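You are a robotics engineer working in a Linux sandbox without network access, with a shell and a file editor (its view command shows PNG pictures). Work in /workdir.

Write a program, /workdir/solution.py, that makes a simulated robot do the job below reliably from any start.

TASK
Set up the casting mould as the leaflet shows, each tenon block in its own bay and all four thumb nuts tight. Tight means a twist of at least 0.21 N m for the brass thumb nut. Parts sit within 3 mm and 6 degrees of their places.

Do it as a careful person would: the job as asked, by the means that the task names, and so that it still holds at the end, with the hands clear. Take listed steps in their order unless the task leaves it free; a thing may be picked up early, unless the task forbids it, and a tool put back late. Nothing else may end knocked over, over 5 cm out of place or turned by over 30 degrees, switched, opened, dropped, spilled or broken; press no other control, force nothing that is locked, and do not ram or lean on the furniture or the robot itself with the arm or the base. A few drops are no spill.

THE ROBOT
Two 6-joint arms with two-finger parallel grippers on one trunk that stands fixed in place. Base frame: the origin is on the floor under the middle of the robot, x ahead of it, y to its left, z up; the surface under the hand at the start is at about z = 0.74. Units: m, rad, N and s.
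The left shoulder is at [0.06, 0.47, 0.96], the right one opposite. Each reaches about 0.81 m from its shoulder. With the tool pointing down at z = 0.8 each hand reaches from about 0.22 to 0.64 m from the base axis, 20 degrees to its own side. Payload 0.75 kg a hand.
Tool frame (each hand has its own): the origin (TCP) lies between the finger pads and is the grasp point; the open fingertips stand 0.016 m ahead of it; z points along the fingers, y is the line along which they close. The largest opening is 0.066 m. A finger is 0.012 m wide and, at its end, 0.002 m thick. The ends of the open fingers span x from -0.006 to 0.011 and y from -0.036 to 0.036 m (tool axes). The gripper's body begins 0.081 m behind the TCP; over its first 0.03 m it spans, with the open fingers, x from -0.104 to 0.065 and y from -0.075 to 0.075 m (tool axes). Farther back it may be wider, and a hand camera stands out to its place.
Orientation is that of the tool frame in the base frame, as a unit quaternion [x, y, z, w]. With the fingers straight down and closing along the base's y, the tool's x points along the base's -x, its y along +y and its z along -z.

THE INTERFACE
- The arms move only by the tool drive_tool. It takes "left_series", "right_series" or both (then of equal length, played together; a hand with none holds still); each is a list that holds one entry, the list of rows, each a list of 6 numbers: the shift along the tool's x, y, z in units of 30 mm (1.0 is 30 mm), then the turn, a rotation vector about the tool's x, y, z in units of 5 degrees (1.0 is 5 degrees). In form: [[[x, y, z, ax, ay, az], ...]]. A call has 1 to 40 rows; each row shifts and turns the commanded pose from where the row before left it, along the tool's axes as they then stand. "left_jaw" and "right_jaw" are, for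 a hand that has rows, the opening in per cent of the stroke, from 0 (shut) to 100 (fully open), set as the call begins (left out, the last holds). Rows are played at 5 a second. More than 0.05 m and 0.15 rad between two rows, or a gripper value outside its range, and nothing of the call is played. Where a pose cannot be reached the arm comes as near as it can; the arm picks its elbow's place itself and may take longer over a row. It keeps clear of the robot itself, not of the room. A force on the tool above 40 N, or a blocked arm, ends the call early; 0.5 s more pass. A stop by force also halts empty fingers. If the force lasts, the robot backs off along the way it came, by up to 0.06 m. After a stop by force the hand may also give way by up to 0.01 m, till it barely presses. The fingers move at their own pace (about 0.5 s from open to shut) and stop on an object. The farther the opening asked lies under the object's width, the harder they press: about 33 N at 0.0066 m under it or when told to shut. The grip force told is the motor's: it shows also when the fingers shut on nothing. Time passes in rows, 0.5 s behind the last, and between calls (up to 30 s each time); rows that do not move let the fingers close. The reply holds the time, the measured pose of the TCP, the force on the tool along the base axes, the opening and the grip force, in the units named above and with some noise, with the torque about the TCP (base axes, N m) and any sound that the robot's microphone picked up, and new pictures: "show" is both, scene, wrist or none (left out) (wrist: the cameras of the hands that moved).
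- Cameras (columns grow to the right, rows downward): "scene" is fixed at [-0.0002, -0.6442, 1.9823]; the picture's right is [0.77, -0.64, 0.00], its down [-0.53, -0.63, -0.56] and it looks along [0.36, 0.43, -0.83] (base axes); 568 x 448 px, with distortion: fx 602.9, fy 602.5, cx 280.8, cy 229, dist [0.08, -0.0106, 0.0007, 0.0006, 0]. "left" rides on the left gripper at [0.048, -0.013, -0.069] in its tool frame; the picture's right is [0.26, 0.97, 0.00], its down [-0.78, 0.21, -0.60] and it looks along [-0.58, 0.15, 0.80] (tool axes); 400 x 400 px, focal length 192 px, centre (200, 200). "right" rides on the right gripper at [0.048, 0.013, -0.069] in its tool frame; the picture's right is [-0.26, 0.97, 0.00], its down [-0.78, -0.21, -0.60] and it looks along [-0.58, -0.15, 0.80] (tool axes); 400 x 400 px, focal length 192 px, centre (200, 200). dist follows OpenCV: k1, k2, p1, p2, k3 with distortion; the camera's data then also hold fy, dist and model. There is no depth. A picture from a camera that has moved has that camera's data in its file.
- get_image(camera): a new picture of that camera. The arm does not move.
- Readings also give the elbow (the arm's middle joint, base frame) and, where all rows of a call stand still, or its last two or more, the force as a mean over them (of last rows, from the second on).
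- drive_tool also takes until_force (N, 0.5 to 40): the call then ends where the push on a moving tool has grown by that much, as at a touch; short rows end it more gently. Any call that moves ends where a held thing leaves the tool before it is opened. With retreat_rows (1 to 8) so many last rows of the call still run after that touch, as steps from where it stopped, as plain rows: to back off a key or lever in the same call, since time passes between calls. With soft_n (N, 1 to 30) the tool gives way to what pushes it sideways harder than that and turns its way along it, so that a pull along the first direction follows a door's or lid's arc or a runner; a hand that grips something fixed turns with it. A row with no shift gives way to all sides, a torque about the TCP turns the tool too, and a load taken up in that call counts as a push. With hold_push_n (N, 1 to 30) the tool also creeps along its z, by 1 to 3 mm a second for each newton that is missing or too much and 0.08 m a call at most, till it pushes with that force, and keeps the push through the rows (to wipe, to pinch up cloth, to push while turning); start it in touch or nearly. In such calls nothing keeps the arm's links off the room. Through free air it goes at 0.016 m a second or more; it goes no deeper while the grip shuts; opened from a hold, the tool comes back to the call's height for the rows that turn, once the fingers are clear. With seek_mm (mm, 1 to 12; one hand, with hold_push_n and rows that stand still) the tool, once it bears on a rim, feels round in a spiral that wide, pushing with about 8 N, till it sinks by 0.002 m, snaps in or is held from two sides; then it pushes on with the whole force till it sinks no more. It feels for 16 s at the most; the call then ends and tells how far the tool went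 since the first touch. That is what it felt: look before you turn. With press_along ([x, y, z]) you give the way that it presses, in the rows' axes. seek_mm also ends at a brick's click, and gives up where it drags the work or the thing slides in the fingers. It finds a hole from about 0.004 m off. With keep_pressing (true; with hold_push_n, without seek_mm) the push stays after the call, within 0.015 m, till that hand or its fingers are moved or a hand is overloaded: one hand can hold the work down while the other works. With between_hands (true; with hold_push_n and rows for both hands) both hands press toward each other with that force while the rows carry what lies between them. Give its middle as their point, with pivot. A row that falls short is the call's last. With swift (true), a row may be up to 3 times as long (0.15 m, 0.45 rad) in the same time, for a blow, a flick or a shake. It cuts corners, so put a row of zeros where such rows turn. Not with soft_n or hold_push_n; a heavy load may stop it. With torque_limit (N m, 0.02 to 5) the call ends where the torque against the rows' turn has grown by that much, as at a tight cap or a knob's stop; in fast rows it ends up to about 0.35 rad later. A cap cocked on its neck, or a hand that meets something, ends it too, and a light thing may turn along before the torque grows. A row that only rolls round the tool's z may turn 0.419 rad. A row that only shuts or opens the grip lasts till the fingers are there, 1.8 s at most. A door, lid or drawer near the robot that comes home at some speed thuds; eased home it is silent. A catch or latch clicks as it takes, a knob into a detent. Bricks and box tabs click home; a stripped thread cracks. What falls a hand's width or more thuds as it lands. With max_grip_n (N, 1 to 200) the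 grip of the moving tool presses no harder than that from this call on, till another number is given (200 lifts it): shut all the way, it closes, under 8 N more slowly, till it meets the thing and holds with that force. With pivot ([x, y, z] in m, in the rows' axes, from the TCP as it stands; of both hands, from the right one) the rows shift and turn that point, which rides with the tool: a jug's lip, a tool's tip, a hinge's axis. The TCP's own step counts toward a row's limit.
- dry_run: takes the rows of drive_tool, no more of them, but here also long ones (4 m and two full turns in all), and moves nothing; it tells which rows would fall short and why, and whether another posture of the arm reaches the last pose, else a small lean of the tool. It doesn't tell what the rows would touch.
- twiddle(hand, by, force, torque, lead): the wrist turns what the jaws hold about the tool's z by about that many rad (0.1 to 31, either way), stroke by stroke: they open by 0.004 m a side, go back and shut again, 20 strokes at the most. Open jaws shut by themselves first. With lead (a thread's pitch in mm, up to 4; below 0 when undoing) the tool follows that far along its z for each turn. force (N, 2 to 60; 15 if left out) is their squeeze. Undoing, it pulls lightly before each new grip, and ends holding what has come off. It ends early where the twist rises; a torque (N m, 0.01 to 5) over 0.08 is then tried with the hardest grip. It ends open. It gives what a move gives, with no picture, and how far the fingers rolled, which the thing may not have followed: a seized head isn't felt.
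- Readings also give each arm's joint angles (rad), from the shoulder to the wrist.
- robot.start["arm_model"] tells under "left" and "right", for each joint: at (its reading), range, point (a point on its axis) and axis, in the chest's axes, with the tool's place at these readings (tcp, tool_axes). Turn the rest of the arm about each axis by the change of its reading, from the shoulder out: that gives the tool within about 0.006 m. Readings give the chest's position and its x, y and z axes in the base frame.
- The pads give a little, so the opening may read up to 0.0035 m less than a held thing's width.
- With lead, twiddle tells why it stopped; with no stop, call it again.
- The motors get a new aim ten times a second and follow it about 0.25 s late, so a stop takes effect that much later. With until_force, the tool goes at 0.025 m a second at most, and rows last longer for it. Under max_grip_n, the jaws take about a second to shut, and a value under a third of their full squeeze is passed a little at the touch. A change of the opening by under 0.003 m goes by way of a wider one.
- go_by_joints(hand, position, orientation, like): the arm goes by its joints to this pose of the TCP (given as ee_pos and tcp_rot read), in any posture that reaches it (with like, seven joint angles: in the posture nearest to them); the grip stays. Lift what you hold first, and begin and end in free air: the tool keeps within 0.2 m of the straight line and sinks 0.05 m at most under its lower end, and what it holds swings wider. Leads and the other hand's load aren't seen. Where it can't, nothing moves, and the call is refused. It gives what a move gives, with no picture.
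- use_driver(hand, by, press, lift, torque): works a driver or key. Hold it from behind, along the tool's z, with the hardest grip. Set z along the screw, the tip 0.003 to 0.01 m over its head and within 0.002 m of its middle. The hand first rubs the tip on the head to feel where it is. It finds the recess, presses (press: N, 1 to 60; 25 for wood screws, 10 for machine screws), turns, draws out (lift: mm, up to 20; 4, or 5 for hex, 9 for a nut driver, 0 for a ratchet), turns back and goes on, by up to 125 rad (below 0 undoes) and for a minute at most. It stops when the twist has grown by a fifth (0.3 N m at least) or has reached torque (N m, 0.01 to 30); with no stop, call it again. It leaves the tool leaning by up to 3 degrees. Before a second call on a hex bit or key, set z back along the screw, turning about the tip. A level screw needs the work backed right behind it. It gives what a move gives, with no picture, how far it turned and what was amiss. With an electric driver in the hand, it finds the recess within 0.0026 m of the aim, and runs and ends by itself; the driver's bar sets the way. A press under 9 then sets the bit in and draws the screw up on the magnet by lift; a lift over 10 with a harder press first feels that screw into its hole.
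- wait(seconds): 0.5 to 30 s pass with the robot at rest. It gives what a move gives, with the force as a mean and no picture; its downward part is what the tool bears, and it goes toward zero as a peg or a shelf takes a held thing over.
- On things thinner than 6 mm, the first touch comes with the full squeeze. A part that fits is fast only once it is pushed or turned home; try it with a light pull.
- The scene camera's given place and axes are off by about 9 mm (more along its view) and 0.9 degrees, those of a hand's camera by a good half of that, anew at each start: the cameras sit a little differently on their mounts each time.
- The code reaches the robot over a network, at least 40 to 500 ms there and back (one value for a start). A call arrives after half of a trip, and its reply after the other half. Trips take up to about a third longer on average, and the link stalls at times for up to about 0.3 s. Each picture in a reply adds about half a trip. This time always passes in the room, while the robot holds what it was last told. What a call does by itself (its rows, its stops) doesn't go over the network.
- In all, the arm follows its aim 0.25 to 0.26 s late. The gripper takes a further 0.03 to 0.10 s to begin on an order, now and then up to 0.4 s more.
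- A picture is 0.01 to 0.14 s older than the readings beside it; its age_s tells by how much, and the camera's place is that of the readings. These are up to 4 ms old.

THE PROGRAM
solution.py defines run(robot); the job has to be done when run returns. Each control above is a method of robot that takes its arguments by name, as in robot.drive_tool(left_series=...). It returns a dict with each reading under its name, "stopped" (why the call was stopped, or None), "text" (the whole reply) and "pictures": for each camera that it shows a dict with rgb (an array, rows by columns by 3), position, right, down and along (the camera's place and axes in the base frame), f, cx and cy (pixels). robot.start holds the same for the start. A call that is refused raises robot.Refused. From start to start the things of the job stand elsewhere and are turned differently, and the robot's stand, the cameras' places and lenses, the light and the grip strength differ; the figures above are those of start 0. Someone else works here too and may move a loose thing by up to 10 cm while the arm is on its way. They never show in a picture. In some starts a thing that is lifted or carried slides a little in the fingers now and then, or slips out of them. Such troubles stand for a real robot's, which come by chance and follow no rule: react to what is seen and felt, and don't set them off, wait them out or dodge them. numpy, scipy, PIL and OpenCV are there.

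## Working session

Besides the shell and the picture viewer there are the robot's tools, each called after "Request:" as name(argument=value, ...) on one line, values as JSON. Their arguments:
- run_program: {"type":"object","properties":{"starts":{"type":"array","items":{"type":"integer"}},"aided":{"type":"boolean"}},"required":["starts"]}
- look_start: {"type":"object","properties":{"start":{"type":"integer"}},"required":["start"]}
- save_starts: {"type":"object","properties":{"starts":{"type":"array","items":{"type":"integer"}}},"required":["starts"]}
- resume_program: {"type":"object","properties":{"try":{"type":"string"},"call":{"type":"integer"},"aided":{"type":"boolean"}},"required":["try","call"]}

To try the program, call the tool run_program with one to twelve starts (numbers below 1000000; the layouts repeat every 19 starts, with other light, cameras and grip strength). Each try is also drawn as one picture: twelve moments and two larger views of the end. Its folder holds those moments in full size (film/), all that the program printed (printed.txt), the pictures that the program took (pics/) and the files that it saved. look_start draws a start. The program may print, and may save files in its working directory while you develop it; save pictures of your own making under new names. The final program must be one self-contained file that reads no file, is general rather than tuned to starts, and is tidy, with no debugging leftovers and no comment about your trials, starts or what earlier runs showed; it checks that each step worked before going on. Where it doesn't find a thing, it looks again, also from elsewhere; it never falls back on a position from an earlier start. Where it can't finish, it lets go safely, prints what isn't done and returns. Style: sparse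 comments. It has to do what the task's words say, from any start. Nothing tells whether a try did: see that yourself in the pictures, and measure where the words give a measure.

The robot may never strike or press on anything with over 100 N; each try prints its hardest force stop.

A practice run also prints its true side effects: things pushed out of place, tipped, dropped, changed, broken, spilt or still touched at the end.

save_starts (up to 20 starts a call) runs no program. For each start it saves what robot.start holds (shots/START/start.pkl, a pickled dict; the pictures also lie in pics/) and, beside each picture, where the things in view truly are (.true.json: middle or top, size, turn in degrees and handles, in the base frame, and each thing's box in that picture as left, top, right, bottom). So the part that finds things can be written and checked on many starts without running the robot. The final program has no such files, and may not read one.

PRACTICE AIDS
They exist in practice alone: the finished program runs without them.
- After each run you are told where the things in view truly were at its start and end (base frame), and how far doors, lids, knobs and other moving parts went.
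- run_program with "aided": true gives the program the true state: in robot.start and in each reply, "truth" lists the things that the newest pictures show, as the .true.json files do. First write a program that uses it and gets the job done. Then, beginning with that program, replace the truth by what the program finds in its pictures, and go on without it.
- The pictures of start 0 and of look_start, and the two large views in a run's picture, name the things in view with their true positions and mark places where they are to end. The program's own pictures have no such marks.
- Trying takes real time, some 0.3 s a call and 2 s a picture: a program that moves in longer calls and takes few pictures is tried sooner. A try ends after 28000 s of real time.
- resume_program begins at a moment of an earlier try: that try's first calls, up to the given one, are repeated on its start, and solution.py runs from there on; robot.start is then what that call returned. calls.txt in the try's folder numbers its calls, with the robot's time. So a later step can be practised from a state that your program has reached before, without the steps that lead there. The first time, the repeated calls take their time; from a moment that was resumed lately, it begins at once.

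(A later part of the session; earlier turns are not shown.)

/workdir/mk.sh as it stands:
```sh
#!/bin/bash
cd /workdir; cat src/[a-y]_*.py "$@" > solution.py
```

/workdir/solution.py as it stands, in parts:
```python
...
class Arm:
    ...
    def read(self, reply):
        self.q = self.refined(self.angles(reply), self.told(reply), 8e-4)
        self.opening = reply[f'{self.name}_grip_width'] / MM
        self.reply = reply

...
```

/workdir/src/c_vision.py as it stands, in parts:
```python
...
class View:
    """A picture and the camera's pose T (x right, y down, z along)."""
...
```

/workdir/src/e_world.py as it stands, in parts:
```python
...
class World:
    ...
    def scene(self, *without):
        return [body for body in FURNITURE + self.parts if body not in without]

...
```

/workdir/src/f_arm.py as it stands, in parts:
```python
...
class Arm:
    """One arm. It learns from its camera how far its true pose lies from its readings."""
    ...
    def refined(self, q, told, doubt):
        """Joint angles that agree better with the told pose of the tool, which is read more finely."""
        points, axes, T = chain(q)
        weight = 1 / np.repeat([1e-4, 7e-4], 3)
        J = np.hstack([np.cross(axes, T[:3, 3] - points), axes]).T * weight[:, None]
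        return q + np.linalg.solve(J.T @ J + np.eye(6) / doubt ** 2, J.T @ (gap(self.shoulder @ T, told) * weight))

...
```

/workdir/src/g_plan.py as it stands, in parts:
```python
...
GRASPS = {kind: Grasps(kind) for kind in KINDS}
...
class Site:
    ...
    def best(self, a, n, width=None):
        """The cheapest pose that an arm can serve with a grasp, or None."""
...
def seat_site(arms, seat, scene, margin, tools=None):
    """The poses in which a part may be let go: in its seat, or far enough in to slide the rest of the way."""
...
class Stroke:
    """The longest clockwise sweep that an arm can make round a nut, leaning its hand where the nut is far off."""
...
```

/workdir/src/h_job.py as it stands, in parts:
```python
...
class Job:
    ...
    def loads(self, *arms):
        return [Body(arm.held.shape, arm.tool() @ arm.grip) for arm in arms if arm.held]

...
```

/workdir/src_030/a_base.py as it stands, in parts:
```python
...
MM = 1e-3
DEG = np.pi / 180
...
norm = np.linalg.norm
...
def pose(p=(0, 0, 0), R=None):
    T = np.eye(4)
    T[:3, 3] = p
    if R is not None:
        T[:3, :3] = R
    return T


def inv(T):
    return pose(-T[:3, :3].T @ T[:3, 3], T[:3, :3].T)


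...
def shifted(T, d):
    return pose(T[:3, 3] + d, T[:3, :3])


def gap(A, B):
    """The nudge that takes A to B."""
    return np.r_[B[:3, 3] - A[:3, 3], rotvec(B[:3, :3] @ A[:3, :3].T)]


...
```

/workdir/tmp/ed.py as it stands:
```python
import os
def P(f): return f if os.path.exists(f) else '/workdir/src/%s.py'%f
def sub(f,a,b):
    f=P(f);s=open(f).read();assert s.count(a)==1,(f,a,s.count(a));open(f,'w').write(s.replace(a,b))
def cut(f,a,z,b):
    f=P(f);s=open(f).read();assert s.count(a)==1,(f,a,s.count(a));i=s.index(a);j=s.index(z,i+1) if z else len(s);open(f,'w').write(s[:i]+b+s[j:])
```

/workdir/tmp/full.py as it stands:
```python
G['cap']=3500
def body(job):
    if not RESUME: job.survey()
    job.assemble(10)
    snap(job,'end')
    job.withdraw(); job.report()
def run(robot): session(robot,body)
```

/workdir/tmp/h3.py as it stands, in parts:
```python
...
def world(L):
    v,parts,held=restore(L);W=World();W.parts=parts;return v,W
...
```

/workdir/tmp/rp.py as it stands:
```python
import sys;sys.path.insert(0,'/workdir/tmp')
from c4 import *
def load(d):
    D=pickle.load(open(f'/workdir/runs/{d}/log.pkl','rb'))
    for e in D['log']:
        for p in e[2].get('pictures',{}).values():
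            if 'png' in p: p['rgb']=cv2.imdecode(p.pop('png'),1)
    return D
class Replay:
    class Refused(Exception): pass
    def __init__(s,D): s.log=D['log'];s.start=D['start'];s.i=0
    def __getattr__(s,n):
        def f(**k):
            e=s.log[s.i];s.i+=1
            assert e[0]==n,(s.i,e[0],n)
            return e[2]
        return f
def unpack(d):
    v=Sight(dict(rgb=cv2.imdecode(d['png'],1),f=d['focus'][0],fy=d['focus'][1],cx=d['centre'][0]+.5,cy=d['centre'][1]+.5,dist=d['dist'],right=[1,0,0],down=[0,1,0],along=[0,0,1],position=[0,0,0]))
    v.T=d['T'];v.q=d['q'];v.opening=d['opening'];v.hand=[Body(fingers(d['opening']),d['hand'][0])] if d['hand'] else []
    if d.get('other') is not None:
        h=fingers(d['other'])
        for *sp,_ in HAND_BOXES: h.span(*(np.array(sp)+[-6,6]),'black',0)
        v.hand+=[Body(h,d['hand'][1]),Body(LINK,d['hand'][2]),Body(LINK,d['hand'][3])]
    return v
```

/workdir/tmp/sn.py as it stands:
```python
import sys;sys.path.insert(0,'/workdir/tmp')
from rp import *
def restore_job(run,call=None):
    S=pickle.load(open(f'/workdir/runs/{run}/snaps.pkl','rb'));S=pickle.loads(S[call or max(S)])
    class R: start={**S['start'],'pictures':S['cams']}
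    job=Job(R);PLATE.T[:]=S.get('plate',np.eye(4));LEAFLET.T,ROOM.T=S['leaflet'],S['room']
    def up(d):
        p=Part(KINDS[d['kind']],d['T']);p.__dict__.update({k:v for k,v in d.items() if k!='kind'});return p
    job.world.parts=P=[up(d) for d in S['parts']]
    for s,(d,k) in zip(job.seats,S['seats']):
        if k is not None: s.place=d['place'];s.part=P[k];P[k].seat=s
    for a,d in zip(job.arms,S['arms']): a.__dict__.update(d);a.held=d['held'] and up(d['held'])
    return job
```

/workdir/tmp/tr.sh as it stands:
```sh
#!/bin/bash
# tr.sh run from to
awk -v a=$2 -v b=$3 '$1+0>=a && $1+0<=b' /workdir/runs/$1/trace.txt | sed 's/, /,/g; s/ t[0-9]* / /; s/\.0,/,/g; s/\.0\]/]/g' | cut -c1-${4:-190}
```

```bash
cd /workdir/tmp; export OPENBLAS_NUM_THREADS=1; python - <<'E'
from sn import *
np.set_printoptions(precision=2,suppress=True,linewidth=200)
def camT(p): return pose(p['position'],np.column_stack([p['right'],p['down'],p['along']]))
def told(r,n): return pose(r[f'{n}_ee_pos'], Rotation.from_quat(r[f'{n}_tcp_rot']).as_matrix())
for s in range(32,44):
    D=pickle.load(open(f'/workdir/runs/030_start{s}/log.pkl','rb'));L=D['log'];st=D['start']
    for n in ('left','right'):
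        A=[];B=[];last=st;N=[];RR=[]
        for i,(nm,k,r,*_) in enumerate(L):
            if f'{n}_series' in k or k.get('hand')==n: last=r
            if nm=='get_image' and k['camera']==n:
                T=told(last,n);C=camT(r['pictures'][n]);A.append(np.hstack([T[:3,:3],np.eye(3)]));B.append(C[:3,3]-T[:3,3]);N.append(i+1);RR.append(T[:3,:3].T@C[:3,:3])
        x=np.linalg.lstsq(np.vstack(A),np.hstack(B),rcond=None)[0];res=(np.vstack(A)@x-np.hstack(B)).reshape(-1,3)*1e3
        R0=Rotation.from_matrix(np.array(RR));rr=(R0.mean().inv()*R0).as_rotvec()/DEG
        d=norm(res,axis=1);o=np.argsort(-d)[:3]
        print(s,n,x[3:]*1e3,res.std(0),np.percentile(d,[50,90,98]),[(N[k],res[k].round(1).tolist()) for k in o],rr.std(0))
    print('   chest',st['chest position'],st['chest axes'][0], L[-1][2].get('chest position'),L[-1][2].get('chest axes'))
E
```

```text
32 left [-0.53 -1.67  0.03] [0.35 0.26 0.77] [0.34 0.85 2.42] [(662, [-1.1, -0.1, -8.3]), (767, [1.0, 0.8, 3.3]), (759, [1.0, 0.8, 3.2])] [0.1  0.11 0.07]
32 right [0.35 0.24 0.55] [0.51 1.16 2.17] [0.91 3.89 7.15] [(533, [0.7, 2.9, -6.8]), (530, [0.7, 2.9, -6.7]), (526, [0.7, 2.9, -6.6])] [0.2  0.13 0.22]
   chest [-0.0001, -0.0, 0.9599] [1.0, -0.0002, 0.0] [-0.0001, -0.0, 0.9599] [[1.0, 0.0, 0.0], [0.0, 1.0, 0.0], [0.0, 0.0, 1.0]]
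33 left [ 1.18  0.34 -0.  ] [0.43 0.46 0.41] [0.45 1.31 1.81] [(817, [1.2, -0.7, 2.6]), (812, [0.9, -0.7, 2.3]), (809, [0.9, -0.7, 2.1])] [0.1  0.08 0.1 ]
33 right [-0.1   0.5   0.46] [0.5  0.42 0.56] [0.48 1.51 2.24] [(261, [1.2, 1.0, -2.5]), (368, [-1.8, -1.4, 0.9]), (363, [-1.8, -1.3, 0.7])] [0.1  0.1  0.12]
   chest [0.0, -0.0001, 0.96] [1.0, -0.0002, 0.0] [0.0, -0.0001, 0.96] [[1.0, 0.0, 0.0], [0.0, 1.0, 0.0], [0.0, 0.0, 1.0]]
34 left [ 0.78 -1.48 -0.31] [0.27 0.23 0.7 ] [0.38 0.93 3.03] [(539, [0.7, 0.6, 3.0]), (531, [0.7, 0.6, 2.9]), (534, [0.7, 0.6, 2.9])] [0.11 0.1  0.09]
34 right [0.45 0.6  0.36] [0.46 0.55 1.26] [0.64 2.22 3.58] [(210, [-0.6, 0.2, -7.8]), (205, [-0.3, 0.4, -5.6]), (635, [2.0, 1.3, 2.7])] [0.13 0.11 0.13]
   chest [-0.0, -0.0001, 0.9599] [1.0, 0.0, 0.0] [-0.0, -0.0001, 0.9599] [[1.0, 0.0, 0.0], [0.0, 1.0, 0.0], [0.0, 0.0, 1.0]]
35 left [ 0.93  1.07 -0.32] [0.44 0.44 2.24] [0.55 2.92 7.46] [(928, [0.2, -0.3, -9.6]), (923, [0.2, -0.2, -8.9]), (920, [0.2, -0.2, -8.6])] [0.13 0.15 0.19]
35 right [-0.19  0.28  0.45] [0.36 0.46 0.47] [0.48 1.29 1.87] [(480, [-0.9, -1.1, 2.0]), (475, [-1.0, -0.9, 1.8]), (612, [-1.1, -0.2, 1.7])] [0.09 0.11 0.1 ]
   chest [0.0001, 0.0001, 0.9602] [1.0, 0.0, 0.0] [0.0001, 0.0001, 0.9602] [[1.0, 0.0, 0.0], [0.0, 1.0, 0.0], [0.0, 0.0, 1.0]]
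36 left [-1.3   0.4   0.39] [0.27 0.12 0.18] [0.23 0.49 0.67] [(71, [0.6, 0.3, -0.1]), (15, [-0.3, -0.1, -0.3]), (93, [-0.4, 0.1, -0.1])] [0.03 0.03 0.05]
36 right [-0.02 -0.28  0.23] [0.16 0.14 0.19] [0.2  0.42 0.44] [(20, [-0.1, -0.1, 0.4]), (120, [-0.3, -0.3, -0.1]), (28, [-0.2, 0.2, 0.3])] [0.05 0.05 0.06]
   chest [-0.0, -0.0001, 0.9599] [1.0, 0.0, 0.0] [-0.0, -0.0001, 0.9599] [[1.0, 0.0, 0.0], [0.0, 1.0, 0.0], [0.0, 0.0, 1.0]]
37 left [-1.23 -0.47  0.08] [0.43 0.27 0.59] [0.4  1.26 2.54] [(628, [0.6, -0.1, 2.8]), (631, [0.6, -0.1, 2.8]), (634, [0.6, -0.1, 2.8])] [0.11 0.11 0.08]
37 right [0.66 0.06 0.88] [0.34 0.64 1.43] [0.65 2.04 5.21] [(287, [0.5, 0.1, -9.8]), (282, [0.4, 0.1, -8.8]), (277, [0.3, 0.3, -6.8])] [0.1  0.11 0.09]
   chest [0.0001, -0.0, 0.9601] [1.0, -0.0002, 0.0] [0.0001, -0.0, 0.9601] [[1.0, 0.0, 0.0], [0.0, 1.0, 0.0], [0.0, 0.0, 1.0]]
38 left [-1.63 -0.66  0.1 ] [0.37 0.41 0.36] [0.45 1.16 1.57] [(155, [-1.2, 1.3, -0.9]), (504, [0.7, -0.4, 1.7]), (499, [0.9, -0.6, 1.3])] [0.08 0.1  0.09]
38 right [ 0.34 -0.2   0.39] [0.43 0.45 0.36] [0.4  1.22 1.93] [(580, [-1.2, -1.1, 1.6]), (575, [-1.1, -1.1, 1.4]), (572, [-1.1, -1.1, 1.3])] [0.09 0.09 0.07]
   chest [0.0001, -0.0001, 0.96] [1.0, 0.0, 0.0] [0.0001, -0.0001, 0.96] [[1.0, 0.0, 0.0], [0.0, 1.0, 0.0], [0.0, 0.0, 1.0]]
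39 left [ 0.75  1.08 -0.04] [0.39 0.4  0.68] [0.43 1.25 2.72] [(368, [0.6, -1.2, 4.1]), (363, [0.8, -1.0, 3.7]), (360, [0.5, -1.0, 3.3])] [0.1 0.1 0.1]
39 right [-0.2   0.32  0.6 ] [0.44 0.39 0.37] [0.43 1.08 1.8 ] [(562, [-1.1, -1.0, 1.5]), (557, [-1.1, -1.0, 1.3]), (757, [-1.6, -0.9, 0.5])] [0.07 0.12 0.09]
   chest [0.0001, -0.0001, 0.9598] [1.0, 0.0, 0.0] [0.0001, -0.0001, 0.9598] [[1.0, 0.0, 0.0], [0.0, 1.0, 0.0], [0.0, 0.0, 1.0]]
40 left [ 0.29 -1.07 -0.01] [0.21 0.19 0.25] [0.29 0.6  0.67] [(224, [-0.3, 0.3, -0.6]), (227, [0.5, -0.2, -0.4]), (251, [-0.6, 0.0, -0.3])] [0.08 0.07 0.07]
40 right [0.37 0.4  0.41] [0.49 0.43 0.42] [0.55 1.28 1.59] [(367, [-1.5, -0.9, -0.3]), (362, [-1.3, -0.8, -0.6]), (311, [0.1, -0.1, 1.6])] [0.09 0.08 0.09]
   chest [0.0001, 0.0002, 0.96] [1.0, 0.0, 0.0] [0.0001, 0.0002, 0.96] [[1.0, 0.0, 0.0], [0.0, 1.0, 0.0], [0.0, 0.0, 1.0]]
41 left [ 1.    0.41 -1.51] [0.6  0.65 1.4 ] [1.1  3.15 3.39] [(474, [0.4, -0.5, 3.4]), (459, [0.4, -0.5, 3.3]), (448, [0.4, -0.5, 3.3])] [0.16 0.19 0.17]
41 right [-0.17  0.22  0.33] [0.35 0.47 0.43] [0.38 1.22 2.02] [(282, [1.1, 1.2, 2.8]), (277, [0.8, 0.9, 1.9]), (267, [-0.7, -2.1, 0.0])] [0.09 0.09 0.1 ]
   chest [0.0, -0.0, 0.9601] [1.0, 0.0, 0.0] [0.0, -0.0, 0.9601] [[1.0, 0.0, 0.0], [0.0, 1.0, 0.0], [0.0, 0.0, 1.0]]
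42 left [ 0.29 -1.    0.1 ] [0.43 0.28 0.97] [0.4  1.47 4.09] [(685, [0.4, 0.6, -5.1]), (746, [1.2, -0.1, 4.2]), (741, [1.1, -0.1, 4.1])] [0.11 0.08 0.1 ]
42 right [0.4  0.26 0.03] [0.38 0.4  0.79] [0.49 1.38 3.06] [(446, [0.7, 1.3, 3.9]), (1008, [1.1, 1.2, 3.4]), (1003, [1.1, 1.2, 3.1])] [0.09 0.08 0.12]
   chest [0.0, 0.0002, 0.9599] [1.0, -0.0002, 0.0] [0.0, 0.0002, 0.9599] [[1.0, 0.0, 0.0], [0.0, 1.0, 0.0], [0.0, 0.0, 1.0]]
43 left [-1.01  1.27 -0.1 ] [0.21 0.22 0.31] [0.29 0.62 1.08] [(199, [-0.6, 0.0, -1.3]), (384, [0.6, 0.7, 0.9]), (273, [-0.4, -1.0, -0.1])] [0.06 0.06 0.06]
43 right [ 0.3  -0.12  0.72] [0.54 0.47 0.78] [0.74 1.74 2.28] [(193, [-1.5, -1.4, -1.2]), (349, [-0.2, -0.5, 2.2]), (188, [-1.3, -1.1, -1.4])] [0.06 0.08 0.07]
   chest [0.0, -0.0, 0.96] [1.0, -0.0002, 0.0] [0.0, -0.0, 0.96] [[1.0, 0.0, 0.0], [0.0, 1.0, 0.0], [0.0, 0.0, 1.0]]
```

```bash
cd /workdir/tmp; export OPENBLAS_NUM_THREADS=1; python - <<'E'
import pickle,numpy as np
def show(s,n,a,b):
    D=pickle.load(open(f'/workdir/runs/030_start{s}/log.pkl','rb'));L=D['log'];out=[];p0=None
    for i in range(a-1,b):
        nm,k,r,*_=L[i]
        if f'{n}_ee_pos' in r:
            p=np.array(r[f'{n}_ee_pos'])*1e3
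            own=f'{n}_series' in k or k.get('hand')==n
            if own or p0 is None: p0=p
            out.append('%d%s t%.0f %s'%(i+1,'*' if own else '',r['time'],(p-p0).round(1).tolist()))
    print(s,n,' | '.join(out));print()
show(32,'right',460,534)
show(35,'left',880,930)
show(37,'right',245,290)
show(34,'right',180,212)
E
```

```text
32 right 461 t805 [0.0, 0.0, 0.0] | 462* t806 [0.0, 0.0, 0.0] | 465 t809 [-0.1, -0.2, 0.3] | 466 t811 [-0.1, -0.3, 0.7] | 467 t813 [-0.1, -0.4, 1.0] | 468 t818 [0.2, -0.5, 1.6] | 471 t820 [0.3, -0.7, 2.0] | 474 t824 [-0.1, -0.9, 2.3] | 475 t828 [-0.2, -1.2, 2.8] | 478 t832 [0.0, -1.3, 3.1] | 481 t834 [0.0, -1.4, 3.5] | 482 t836 [-0.2, -1.6, 3.7] | 483 t841 [-0.3, -1.6, 4.3] | 486 t844 [-0.3, -1.7, 4.7] | 489 t847 [-0.3, -1.6, 5.1] | 490 t852 [-0.3, -1.7, 5.6] | 493 t854 [-0.2, -1.8, 5.5] | 496 t857 [-0.1, -1.8, 5.8] | 497 t859 [-0.1, -1.9, 5.9] | 498 t864 [-0.2, -1.9, 6.5] | 501 t866 [-0.2, -1.9, 6.7] | 504 t869 [-0.2, -1.9, 6.9] | 505 t874 [-0.1, -1.8, 7.4] | 508 t877 [-0.1, -1.9, 7.5] | 511 t880 [-0.1, -1.9, 7.6] | 512 t881 [-0.1, -1.9, 7.7] | 513 t883 [-0.1, -1.9, 7.8] | 514 t888 [-0.2, -2.1, 7.7] | 517 t891 [-0.2, -2.1, 7.8] | 520 t894 [-0.1, -2.1, 7.9] | 521 t898 [-0.1, -2.1, 8.0] | 524 t901 [-0.1, -2.1, 8.1] | 527 t904 [-0.1, -2.1, 8.2] | 528 t909 [0.0, -1.9, 8.4] | 531 t911 [0.0, -1.9, 8.4] | 534 t914 [0.0, -1.9, 8.5]

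35 left 882 t1814 [0.0, 0.0, 0.0] | 885 t1816 [0.0, -0.1, -0.1] | 886 t1819 [0.0, -0.1, -0.2] | 887 t1821 [-0.1, 0.0, -0.2] | 890 t1825 [-0.1, 0.0, -0.3] | 892 t1827 [-0.1, -0.1, -0.5] | 893 t1829 [-0.1, -0.1, -0.6] | 894 t1831 [-0.1, -0.1, -0.6] | 895 t1834 [-0.1, -0.1, -0.7] | 896 t1836 [0.0, -0.2, -0.9] | 897 t1837 [0.0, -0.2, -1.0] | 898 t1839 [0.1, -0.2, -1.0] | 899 t1841 [0.1, -0.2, -1.1] | 901 t1844 [0.1, -0.2, -1.2] | 902* t1846 [0.0, 0.0, 0.0] | 905 t1849 [0.3, -0.3, 2.4] | 906 t1851 [0.2, -0.3, 3.2] | 907 t1853 [0.3, -0.2, 4.1] | 908 t1858 [0.2, -0.3, 5.6] | 911 t1861 [0.4, -0.2, 6.1] | 914 t1864 [0.5, -0.2, 7.0] | 917 t1868 [0.4, -0.2, 7.9] | 918 t1873 [0.2, -0.3, 8.7] | 921 t1875 [0.2, -0.3, 9.1] | 924 t1878 [0.4, -0.1, 9.4] | 925 t1880 [0.4, -0.1, 9.7] | 926 t1882 [0.3, 0.0, 10.2] | 929 t1888 [0.3, 0.0, 10.8] | 930* t1892 [0.0, 0.0, 0.0]

37 right 245 t493 [0.0, 0.0, 0.0] | 246 t495 [0.2, 0.0, -0.1] | 247 t498 [0.4, 0.2, -0.2] | 250 t500 [0.6, 0.3, -0.3] | 251 t502 [0.6, 0.3, -0.4] | 252 t504 [0.7, 0.4, -0.5] | 255 t518 [0.9, 0.9, -1.6] | 257 t520 [0.9, 0.9, -1.7] | 258 t522 [0.9, 0.9, -1.8] | 259 t524 [0.9, 0.8, -2.1] | 260 t526 [0.7, 1.1, -2.2] | 261 t527 [0.7, 1.0, -2.3] | 262 t529 [0.7, 1.0, -2.4] | 263 t530 [0.6, 1.0, -2.5] | 265 t535 [0.8, 0.6, -2.7] | 266* t538 [0.0, 0.0, 0.0] | 269 t541 [-0.1, 0.2, 3.4] | 270 t543 [0.0, 0.3, 4.2] | 271 t545 [0.3, 0.6, 5.3] | 272 t548 [0.2, 0.7, 6.4] | 275 t551 [0.1, 1.0, 7.3] | 278 t554 [0.2, 1.0, 8.5] | 279 t556 [0.2, 1.0, 9.0] | 280 t559 [0.2, 1.1, 9.7] | 283 t562 [0.1, 1.1, 10.2] | 284 t563 [0.0, 1.1, 10.4] | 285 t566 [0.0, 1.1, 10.8] | 288 t570 [0.0, 1.5, 11.5] | 290 t571 [0.0, 1.5, 11.7]

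34 right 180 t331 [0.0, 0.0, 0.0] | 183 t333 [0.1, 0.0, -0.1] | 184 t334 [0.1, 0.0, -0.1] | 185 t337 [0.2, 0.1, -0.3] | 188 t342 [0.2, 0.2, -0.8] | 190 t344 [0.2, 0.2, -1.0] | 191 t346 [0.3, 0.2, -1.1] | 192 t348 [0.3, 0.2, -1.3] | 193 t349 [0.2, 0.4, -1.0] | 194 t351 [0.2, 0.4, -1.1] | 196 t360 [0.5, 0.2, -1.9] | 197* t362 [0.0, 0.0, 0.0] | 200 t366 [0.3, 0.2, 2.2] | 201 t368 [0.4, 0.4, 3.4] | 202 t370 [0.6, 0.5, 4.3] | 203 t373 [0.7, 0.4, 5.6] | 206 t375 [0.8, 0.6, 6.5] | 207 t376 [0.9, 0.6, 7.0] | 208 t378 [1.1, 0.6, 7.8] | 211 t386 [1.3, 0.5, 10.1]
```

```bash
cd /workdir/tmp; export OPENBLAS_NUM_THREADS=1; python - <<'E'
from sn import *
import glob
np.set_printoptions(precision=2,suppress=True,linewidth=200)
def camT(p): return pose(p['position'],np.column_stack([p['right'],p['down'],p['along']]))
def told(r,n): return pose(r[f'{n}_ee_pos'], Rotation.from_quat(r[f'{n}_tcp_rot']).as_matrix())
RR={'left':[],'right':[]}
for s in range(32,44):
    D=pickle.load(open(f'/workdir/runs/030_start{s}/log.pkl','rb'));L=D['log'];st=D['start']
    for n,sd in (('left',-1),('right',1)):
        M0=inv(told(st,n))@camT(st['pictures'][n]);M0[:3,3]=np.array([47.8,sd*12.7,-69.3])*MM
        c=camT(st['pictures'][n])[:3,3]-(told(st,n)@M0)[:3,3];G=[];last=st
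        for nm,k,r,*_ in L:
            if f'{n}_ee_pos' in r: last=r
            if nm=='get_image' and k['camera']==n:
                G.append(gap(told(last,n),shifted(camT(r['pictures'][n]),-c)@inv(M0))*np.repeat([1e3,1/DEG],3));RR[n].append(told(last,n)[:3,:3].T@camT(r['pictures'][n])[:3,:3])
        G=np.array(G);print(s,n,c*1e3,np.mean(G,0),G.std(0))
for n in RR: print(n,Rotation.from_matrix(np.array(RR[n])).mean().as_matrix().T.round(4).tolist())
E
grep -n "mount" ../src/*.py
```

```text
32 left [-0.58 -1.69  0.16] [ 0.1   0.04 -0.19 -0.02  0.01 -0.  ] [0.24 0.21 0.32 0.07 0.07 0.08]
32 right [ 0.57 -0.22  0.43] [-0.09  0.21 -0.06  0.04 -0.06 -0.01] [0.22 0.19 0.18 0.06 0.05 0.06]
33 left [ 1.14  0.39 -0.39] [-0.01  0.2   0.27  0.11 -0.07 -0.03] [0.16 0.18 0.24 0.1  0.08 0.07]
33 right [-0.14 -0.04  0.18] [ 0.08  0.25  0.12  0.02 -0.09 -0.02] [0.21 0.19 0.22 0.05 0.07 0.06]
34 left [ 0.8  -1.36  0.18] [ 0.08 -0.15 -0.15 -0.01 -0.13 -0.02] [0.18 0.2  0.29 0.07 0.1  0.07]
34 right [0.68 0.11 0.41] [-0.31  0.05 -0.22 -0.11 -0.08  0.01] [0.19 0.17 0.21 0.06 0.07 0.06]
35 left [0.92 1.09 0.1 ] [-0.22  0.16 -0.07  0.08 -0.02 -0.08] [0.24 0.23 0.34 0.09 0.09 0.09]
35 right [-0.28 -0.21  0.26] [ 0.03  0.38  0.24  0.13 -0.06 -0.  ] [0.22 0.27 0.33 0.11 0.09 0.09]
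36 left [-0.94  0.54 -0.02] [-0.13 -0.24  0.01 -0.06  0.02 -0.05] [0.25 0.16 0.17 0.04 0.05 0.03]
36 right [ 0.06 -0.14  0.48] [-0.13 -0.14 -0.23  0.02  0.05  0.02] [0.21 0.16 0.17 0.06 0.07 0.05]
37 left [-1.12 -0.51  0.11] [-0.17  0.07  0.12 -0.09 -0.07 -0.01] [0.22 0.28 0.33 0.15 0.11 0.12]
37 right [ 0.43 -0.46  0.33] [-0.38  0.36 -0.01  0.06  0.13  0.11] [0.25 0.27 0.27 0.1  0.13 0.1 ]
38 left [-1.78 -0.56 -0.21] [ 0.07  0.17  0.1   0.05  0.02 -0.04] [0.2  0.22 0.27 0.09 0.06 0.08]
38 right [ 0.29 -0.36  0.03] [-0.09  0.04  0.25 -0.   -0.05  0.07] [0.2  0.18 0.2  0.07 0.06 0.07]
39 left [ 0.86  1.08 -0.29] [-0.12  0.18  0.45 -0.04 -0.04  0.04] [0.24 0.26 0.23 0.13 0.08 0.1 ]
39 right [-0.35 -0.02  0.11] [-0.04  0.19  0.19 -0.    0.08  0.06] [0.25 0.25 0.32 0.08 0.08 0.11]
40 left [ 0.32 -0.99 -0.14] [-0.15 -0.14  0.15 -0.05  0.08 -0.02] [0.18 0.18 0.25 0.07 0.07 0.06]
40 right [0.4  0.42 0.2 ] [-0.2  -0.22  0.1   0.06  0.05  0.03] [0.21 0.23 0.25 0.09 0.09 0.07]
41 left [0.67 1.1  0.25] [ 0.03 -0.25 -0.24 -0.05  0.07 -0.02] [0.23 0.23 0.3  0.1  0.14 0.09]
41 right [-0.28  0.27  0.11] [ 0.05 -0.11  0.26  0.07 -0.02  0.04] [0.21 0.22 0.3  0.1  0.08 0.08]
42 left [-0.08 -1.25  0.08] [ 0.39  0.16 -0.06  0.01 -0.01 -0.03] [0.25 0.22 0.36 0.08 0.1  0.08]
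42 right [0.4  0.5  0.05] [-0.21 -0.31  0.19 -0.02 -0.    0.11] [0.23 0.24 0.31 0.09 0.08 0.09]
43 left [-0.87  1.3   0.06] [-0.19  0.   -0.11  0.01  0.03  0.01] [0.19 0.2  0.27 0.06 0.07 0.05]
43 right [-0.1  -0.48  0.4 ] [-0.03  0.2   0.01  0.05 -0.07  0.04] [0.2  0.22 0.19 0.08 0.06 0.06]
left [[0.2561, 0.9666, -0.0002], [-0.7757, 0.2054, -0.5968], [-0.5768, 0.153, 0.8024]]
right [[-0.256, 0.9667, -0.0004], [-0.7756, -0.2056, -0.5967], [-0.5769, -0.1525, 0.8024]]
../src/f_arm.py:91:        self.mount = inv(self.told(start)) @ View(start['pictures'][name]).T
../src/f_arm.py:147:        camera = tool @ nudged(self.mount, self.errors[12:])
../src/f_arm.py:312:        view.q = self.q = self.refined(self.q, view.T @ inv(self.mount), 3e-3)
../src/g_plan.py:71:    target, camera = np.mean(sights, 0), nudged(arm.mount, arm.errors[12:])
```

```bash
cd /workdir/tmp; python - <<'E'
from ed import *
sub('f_arm',"""        self.mount = inv(self.told(start)) @ View(start['pictures'][name]).T
""","""        # The camera's place is told with a small, fixed offset from that of the tool.
        tool, camera = self.told(start), View(start['pictures'][name]).T
        self.mount = pose(np.array([47.8, 12.7 * self.signs[0], -69.3]) * MM, (inv(tool) @ camera)[:3, :3])
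        self.offset = gap(camera, tool @ self.mount)[:3]
""")
sub('f_arm',"self.refined(self.q, view.T @ inv(self.mount), 3e-3)","self.refined(self.q, shifted(view.T, self.offset) @ inv(self.mount), 3e-3)")
E
cd ..
tmp/tr.sh 030_start43 0 2000 170 | grep -v "look#\| land\| sunk\|watch" | head -90
```

```text
29 survey [6,6] [1,1,0,2,4,2,4,4]
29 SNAP blue tenon block at (46,47) mm on the plate
29 search blue tenon block
35  searched [([74,-321,16],0,0.42)]
35 plan blue tenon block [74,-321,16] tilt0 right c2.4 lean10 [0,0,-0] stop
37  confirm False fit0.42 [0,0,0][0,0,0]
37 plan blue tenon block [127,-291,16] tilt0 right c2.5 lean20 [-0,0,0] stop
39  confirm True fit0.51 [0.3,-0.1,-0.1][0,0,-0.3]
46  taken [-1.6,-0.6,-1.3][-0.3,-0.2,0.1]
46 put down
55 SNAP blue tenon block at (46,47) mm on the plate
55 plan blue tenon block [-225,-39,4] tilt0 left c0.2 lean10 [0,-0,-0] direct
58  confirm True fit0.50 [0.3,-0.3,0.1][0,-0.1,0.4]
64  taken [1.6,0.6,-1.2][0.2,1.1,0.1]
64 insert blue tenon block at (46,47) mm on the plate
69   peck 1 [0.3,0.2,-4.5][0.1,-0.2,-0.1]
70   in [5.4,4.9,5.4,4.9]
74  SEATED blue tenon block at (46,47) mm on the plate [0.51,0.51][0.86,0.86] 
74 SNAP green tenon block at (0,47) mm on the plate
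74 plan green tenon block [107,-421,4] tilt0 right c2.3 lean10 [0,0,0] stop
76  confirm True fit0.45 [-0,0.4,0][0,0,0.9]
83  taken [0.7,-0.6,-1.5][-0.2,0.5,0]
83 put down
92 SNAP green tenon block at (0,47) mm on the plate
92 plan green tenon block [-226,-39,4] tilt0 left c0.1 lean0 [0,-0,-0] direct
95  confirm True fit0.49 [-0.2,-0.2,0.1][0.1,-0.1,0.2]
102  taken [2.5,1.1,-1.9][0.2,1.6,0.3]
102 insert green tenon block at (0,47) mm on the plate
107   peck 1 [-0.2,0.1,-4.2][-0.3,-0.5,-0.1]
108   in [5.5,4.7,5.3,4.5]
112  SEATED green tenon block at (0,47) mm on the plate [0.4,0.43][0.88,0.92] 
112 SNAP red tenon block at (-46,47) mm on the plate
112 plan red tenon block [-70,-426,4] tilt0 right c2.3 lean10 [0,-0,0] stop
114  confirm True fit0.49 [-0.5,-0.1,-0.2][-0,0.1,-0.2]
122  taken [0.4,-0.6,-0.3][-0,2,-0]
122 put down
131 SNAP red tenon block at (-46,47) mm on the plate
131 plan red tenon block [-225,-39,4] tilt0 left c0.1 lean10 [0,-0,0] direct
134  confirm True fit0.58 [0.6,0.3,0.1][0.2,0.1,0.2]
140  taken [0.6,1.2,-3.9][0.3,1.7,0]
140 insert red tenon block at (-46,47) mm on the plate
145   peck 1 [0.1,-0.2,-4.2][-0.1,0.2,-0.3]
146   in [4.3,4.2,4.1,4.1]
150  SEATED red tenon block at (-46,47) mm on the plate [0.55,0.62][0.96,1.03] 
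150 SNAP end wall at (0,-83) mm on the plate
150 plan end wall [208,321,10] tilt1 left c6.4 lean31 [47,0,15] stop
152  confirm True fit0.63 [-0.5,0.4,0.4][0.1,0.9,-0.1]
161  taken [0.8,5.5,-1][-7.2,0,0.7]
161 put down
169 SNAP end wall at (0,-83) mm on the plate
169 plan end wall [-184,42,11] tilt0 left c0.7 lean20 [-8,-0,8] direct
171  confirm True fit0.63 [-0.9,-0.1,0.2][-0.1,-0,0.1]
178  taken [-1.1,1,-1][-0.4,-0.8,0.2]
178 insert end wall at (0,-83) mm on the plate
186   peck 1 [0.2,-0.1,-3.6][-0.5,-0.5,0.1]
188   in [2.9,3.3,4.9,5.3]
193  SEATED end wall at (0,-83) mm on the plate [0.63,0.64][0.73,0.74] 
193 SNAP end wall at (0,83) mm on the plate
193 plan end wall [178,64,11] tilt0 left c17.7 lean36 [-10,0,22] stop
195  confirm True fit0.46 [0.9,-1.5,-0.1][-0.1,0,-0.1]
195 plan end wall [179,63,11] tilt0 left c17.7 lean39 [-5,0,22] stop
197  confirm True fit0.56 [-0.2,0.2,0.1][0.1,0.4,179.8]
197 plan end wall [179,63,11] tilt0 left c17.7 lean37 [3,0,22] stop
199  confirm True fit0.57 [0,-0.2,-0.1][-0,0,-0]
208  taken [1.8,4.9,0.6][-16.4,5.7,2]
208 put down
216 SNAP end wall at (0,83) mm on the plate
216 plan end wall [-222,-45,11] tilt0 left c0.3 lean0 [0,0,15] direct
219  confirm True fit0.54 [-3.4,1.1,0.2][-0.1,0,-1.4]
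227  taken [1.3,0.9,-0.7][-0.3,-0.5,0.3]
227 insert end wall at (0,83) mm on the plate
235   peck 1 [1.7,0.4,-2][-0.4,-0.7,0.2]
244   peck 2 [0.4,-0.3,-4.3][0,-0.2,0.2]
246   in [5.1,5,4.5,4.4]
251  SEATED end wall at (0,83) mm on the plate [0.57,0.56][0.66,0.65] 
251 SNAP bay wall at (69,0) mm on the plate
251 plan bay wall [-98,256,21] tilt1 left c0.9 lean30 [-0,-0,7] direct
253  confirm True fit0.57 [-0.4,-0.3,-0.1][-0,0.2,0.1]
260  taken [-1.3,0.8,0.1][-0.7,-1.1,0.1]
260 insert bay wall at (69,0) mm on the plate
265   out [-18.8,-18.8,-19.5,-19.5] y 3.4 sway 0.0
265   slots [68.4,-0.3] -0.02 ['[0.3,-0.1,0][0.7,-0,0]','[-0.1,-0,-0][0.4,0,0.1]']
269   peck 1 [0.6,3,-7.5][0.2,0.3,0.4]
271   out [7,7,7.9,7.8] y 4.9 sway 2.0
274   slots [68.4,-0.3] -0.03 ['[0.3,0.1,0][1,-0,0.1]','[-0.1,-0.2,-0][0.2,0,0]']
277   out [-15.8,-15.8,-14.1,-14.1] y 2.8 sway 2.0
277   slots [68.4,-0.3] -0.06 ['[0.2,-0,0][0.6,-0,0.1]','[-0.1,-0.2,-0][0.3,0,0.1]']
281   peck 3 [-0.1,-0.8,-9][0.2,-0,-0.1]
283   in [9.5,9.5,10.3,10.3] y 1.1 sway 2.6
288  SEATED bay wall at (69,0) mm on the plate [0.76,0.39][0.82,0.43] 
```

```bash
cd /workdir; tmp/tr.sh 030_start43 289 2000 170 | grep -v "look#\| land\| sunk\|watch\|slots" | head -90
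```

```text
290  confirm True fit0.64 [-0.6,0.1,-0.1][0,0.2,0.1]
299  taken [-0.9,-0.1,-4.2][-1.6,3.6,-1]
299 insert bay wall at (23,0) mm on the plate
304   out [-18.9,-18.8,-20.2,-20.1] y -1.0 sway 2.6
308   peck 1 [1,0.4,-15][0,0.6,0.7]
310   out [23.9,23.7,9.7,9.5] y 2.1 sway 3.6
317   peck 2 [1.6,-3,-6.9][-0.2,-0,0]
319   out [1.6,1.4,6.5,6.4] y -4.0 sway 1.6
326   peck 3 [0.2,-2.6,-3.3][-0.6,-0.6,-0.1]
328   out [1.6,1.7,4.2,4.2] y -2.4 sway 0.4
333   peck 0 [1.5,-0,-4.5][-0.5,-0.1,0.3]
335   out [1.7,1.7,6.2,6.2] y 1.6 sway 1.2
342   peck 1 [0.9,-0.1,-9.6][0.2,0.2,-0.2]
344   in [10.6,10.5,8.6,8.5] y 0.5 sway 1.4
349  SEATED bay wall at (23,0) mm on the plate [0.73,0.5][0.77,0.52] 
349  NOT SEATED end wall at (0,83) mm on the plate [0.05,0.16,0.59][0.04,0.2,0.69] [1.5,54.2,-17][0,-0.1,178.7] fit0.59
349 SNAP end wall at (0,83) mm on the plate
349 plan bay wall [69,-0,43] tilt0 left c1.6 lean30 [46,-0,14] direct
351  confirm True fit0.82 [-1.2,-0.8,-2.4][-0.4,-0.1,0.5]
351 plan bay wall [68,-1,41] tilt0 left c2.3 lean30 [-24,0,14] direct
353  confirm True fit0.74 [0.1,1.6,1.9][0.3,-0,0.1]
362  taken [0.6,0.9,-0.2][-0,-0.1,0.3]
362 put down
371 SNAP end wall at (0,83) mm on the plate
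371 plan end wall [1,137,23] tilt0 left c0.9 lean10 [-0,-0,15] direct
373  confirm True fit0.43 [-0.4,0.1,0][-0,0,-0]
381  taken [0.2,1.1,-0.5][-0.5,-0.6,0.2]
381 insert end wall at (0,83) mm on the plate
385 TROUBLE the end wall cannot be put in as it is held
385 recover
389 put down
403  NOT SEATED blue tenon block at (46,47) mm on the plate [0.02,0.14,0.1][-0.41,-0.33,0.06] [26.9,-0.3,11.2][3,-29.9,0.9] fit0.10
403 search bay wall
407  searched [([-53,255,21],0,0.55),([-8,255,21],0,0.6),([-224,200,9],0,0.68),([35,6,36],85,0.6)]
407 SNAP blue tenon block at (46,47) mm on the plate
407 plan bay wall [35,6,36] tilt85 left c16.5 lean6 [1,1,0] stop
410  confirm True fit0.48 [2.8,-0.1,-5.3][-0.9,-2.1,-0.5]
417 TROUBLE the fingers did not close on the bay wall
417 recover
424 search blue tenon block
437  searched [([65,47,40],94,0.19)]
437 SNAP blue tenon block at (46,47) mm on the plate
437 plan blue tenon block [65,47,40] tilt94 left c3.2 lean46 [-0,7,-7] stop
439  confirm False fit0.15 [40,-0.6,1.2][17.6,11.9,86.9]
439 search blue tenon block
460  searched [([57,47,38],95,0.48)]
460 plan blue tenon block [57,47,38] tilt95 left c6.7 lean5 [-0,7,0] stop
462  confirm True fit0.51 [-1.3,-0.5,-0.2][0.2,4.6,0.3]
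470  taken [-3.6,0.4,-2.8][0.2,-17.7,-0.1]
470 put down
479 SNAP blue tenon block at (46,47) mm on the plate
479 plan bay wall [35,6,43] tilt8 left c0.8 lean31 [0,0,7] direct
481  confirm True fit0.47 [-16.8,3.3,-5.7][2.2,-77.4,-3.6]
481 plan blue tenon block [-226,-40,4] tilt90 right c3.6 lean40 [-0,0,-0] stop
483  confirm True fit0.56 [-1.2,-0.1,0.2][-0,0,0.2]
491  taken [1.5,-0.3,-1.8][0.1,0.2,-0]
491 put down
499 SNAP blue tenon block at (46,47) mm on the plate
499 plan blue tenon block [-225,-39,4] tilt0 left c0.6 lean0 [-0,7,7] direct
502  confirm True fit0.50 [-0.9,0.3,0.1][0.1,0.1,0.2]
510  taken [-0.7,0.7,-2.5][-0,1.7,-0]
510 insert blue tenon block at (46,47) mm on the plate
516   peck 1 [0.8,0.6,-4.8][-0.3,-0.3,0.2]
526   peck 0 [1.2,-1.5,-4.6][-0.2,-0.5,0.3]
527   in [5,4.8,4.8,4.6]
531  SEATED blue tenon block at (46,47) mm on the plate [0.45,0.48][0.81,0.84] 
531 SNAP end wall at (0,83) mm on the plate
531 plan end wall [-226,120,11] tilt0 left c0.3 lean0 [-8,-0,15] direct
533  confirm True fit0.61 [-2.1,0.8,0.2][-0,0,0]
540  taken [-0,1,-0.8][-0.4,-0.1,0.5]
540 insert end wall at (0,83) mm on the plate
550 TROUBLE something is in the way of the left hand
550 recover
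555 put down
569  NOT SEATED blue tenon block at (46,47) mm on the plate [0.02,0.14,0.15][-0.38,-0.3,0.13] [25.4,0.3,14.8][-26.7,55,-47.3] fit0.15
569 search bay wall
574  searched [([-53,255,21],0,0.55),([-8,255,21],0,0.6),([-224,200,9],0,0.68),([32,7,34],88,0.55)]
574 SNAP blue tenon block at (46,47) mm on the plate
574 plan bay wall [32,7,34] tilt88 left c16.6 lean9 [-2,2,0] stop
576  confirm True fit0.55 [-4.5,-17.2,2][-0.5,-1.5,0.1]
576 plan blue tenon block [71,48,48] tilt59 left c4.2 lean48 [0,0,-0] stop
578  confirm False fit0.14 [-3.6,6.6,3.5][-20.8,3.8,-7.6]
578 search blue tenon block
594  searched [([56,44,38],0,0.48)]
594 plan blue tenon block [56,44,38] tilt0 left c0.1 lean10 [-0,0,0] direct
596  confirm True fit0.29 [13.4,1.8,2.8][1.2,63.4,1.3]
596 plan bay wall [35,11,27] tilt89 left c16.7 lean1 [-6,3,-0] stop
598  confirm True fit0.52 [0.5,-0.7,-1.4][0.4,-1,0.2]
605 TROUBLE the fingers did not close on the bay wall
605 recover
```

```bash
cd /workdir; ./mk.sh; cd tmp; export OPENBLAS_NUM_THREADS=1; cat > feas.py <<'E'
from sn import *
for run in sys.argv[1:]:
    S=pickle.load(open(f'/workdir/runs/{run}/snaps.pkl','rb'));seen=set();out=[]
    for call in sorted(S):
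        name=pickle.loads(S[call])['name']
        if name in seen or name=='end': continue
        seen.add(name);job=restore_job(run,call)
        seat=[s for s in job.seats if name.endswith(str(s))][0]
        if name.startswith(('run','tighten')):
            try: st=Stroke(job.arms,seat,job.world.scene(seat.part));out.append('%s:%s%d'%(name[:3],st.arm.name[0],len(st.long)))
            except Trouble: out.append(name[:3]+':FAIL')
        else:
            r=[]
            for m in (1.4*MM,.6*MM):
                t=seat_site(job.arms,seat,job.world.scene(),m);c=GRASPS[seat.kind].costs;best=np.inf
                tot=1.5*t.cost.min(1)+c
                while np.isfinite(tot.min()):
                    a,n=np.unravel_index(tot.argmin(),tot.shape);k=t.best(a,n);new=np.inf if k is None else 1.5*t.cost[a,k,n]+c[n]
                    if new<=tot[a,n]+1e-6: best=new;break
                    tot[a,n]=new
                r.append('%.1f'%best)
                if np.isfinite(best): break
            out.append(seat.kind.name[:4]+':'+'/'.join(r))
    print(run,' '.join(out),flush=True)
E
(python feas.py 030_start37 030_start34 030_start39 & python feas.py 030_start42 030_start35 030_start32 & wait)
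```

```text
030_start42 blue:0.5 gree:0.5 red :0.2 end :0.4 end :0.4 bay :3.4 bay :1.1 bay :0.5 bay :0.2 clam:0.3 clam:0.9 wash:1.2 wash:1.9 wash:0.1 wash:0.3 thum:0.8 run:l9 thum:1.5 run:r7 thum:0.1 run:l25 thum:0.1 run:r21 tig:l9 tig:r21 tig:r7 tig:l25
030_start37 blue:0.7 gree:0.7 red :0.3 end :0.4 end :0.6 bay :5.4 bay :1.7 bay :0.7 bay :0.4 clam:0.5 clam:0.8 wash:1.4 wash:1.9 wash:0.1 wash:0.3 thum:0.9 run:l9 thum:1.4 run:r7 thum:0.1 run:l25 thum:0.1 run:r21 tig:l9 tig:r19 tig:r7 tig:l25
030_start34 blue:0.0 gree:0.0 red :0.0 end :0.3 end :0.2 bay :0.4 bay :0.2 bay :0.1 bay :0.1 clam:0.0 clam:0.1 wash:0.3 wash:0.5 wash:0.1 wash:0.1 thum:0.2 run:l19 thum:0.3 run:l14 thum:0.1 run:l25 thum:0.1
030_start35 blue:0.3 gree:0.1 red :0.0 end :0.2 end :0.3 bay :1.3 bay :0.6 bay :0.3 bay :0.1 clam:0.2 clam:0.4 wash:0.6 wash:1.1 wash:0.1 wash:0.1 thum:0.4 run:l13 thum:0.6 run:r13 thum:0.1 run:l25 thum:0.1 run:r25 tig:l13 tig:l23 tig:r13 tig:l25
030_start39 blue:0.3 gree:0.2 red :0.1 end :0.2 end :0.3 bay :1.4 bay :0.6 bay :0.3 bay :0.1 clam:0.2 clam:0.4 wash:0.6 wash:1.1 wash:0.1 wash:0.1 thum:0.4 run:l13 thum:0.6 run:r11 thum:0.1 run:l25 thum:0.1 run:r25 tig:l13 tig:r25 tig:r11 tig:l25
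030_start32 blue:0.1 gree:0.0 red :0.0 end :0.4 end :0.2 bay :0.9 bay :0.3 bay :0.1 bay :0.1 clam:0.1 clam:0.3 wash:0.4 wash:0.7 wash:0.1 wash:0.1 thum:0.2 run:l17 thum:0.6 run:l11 thum:0.1 run:l25 thum:0.1 run:l25 tig:l17 tig:l25 tig:l9 tig:l25
```

```bash
cd /workdir; ./mk.sh tmp/z_log.py tmp/full.py; python -c "import ast;ast.parse(open('solution.py').read())"; python -m pyflakes solution.py 2>/dev/null | head; rm -rf src_036; cp -r src src_036
```

```text
(no output)
```

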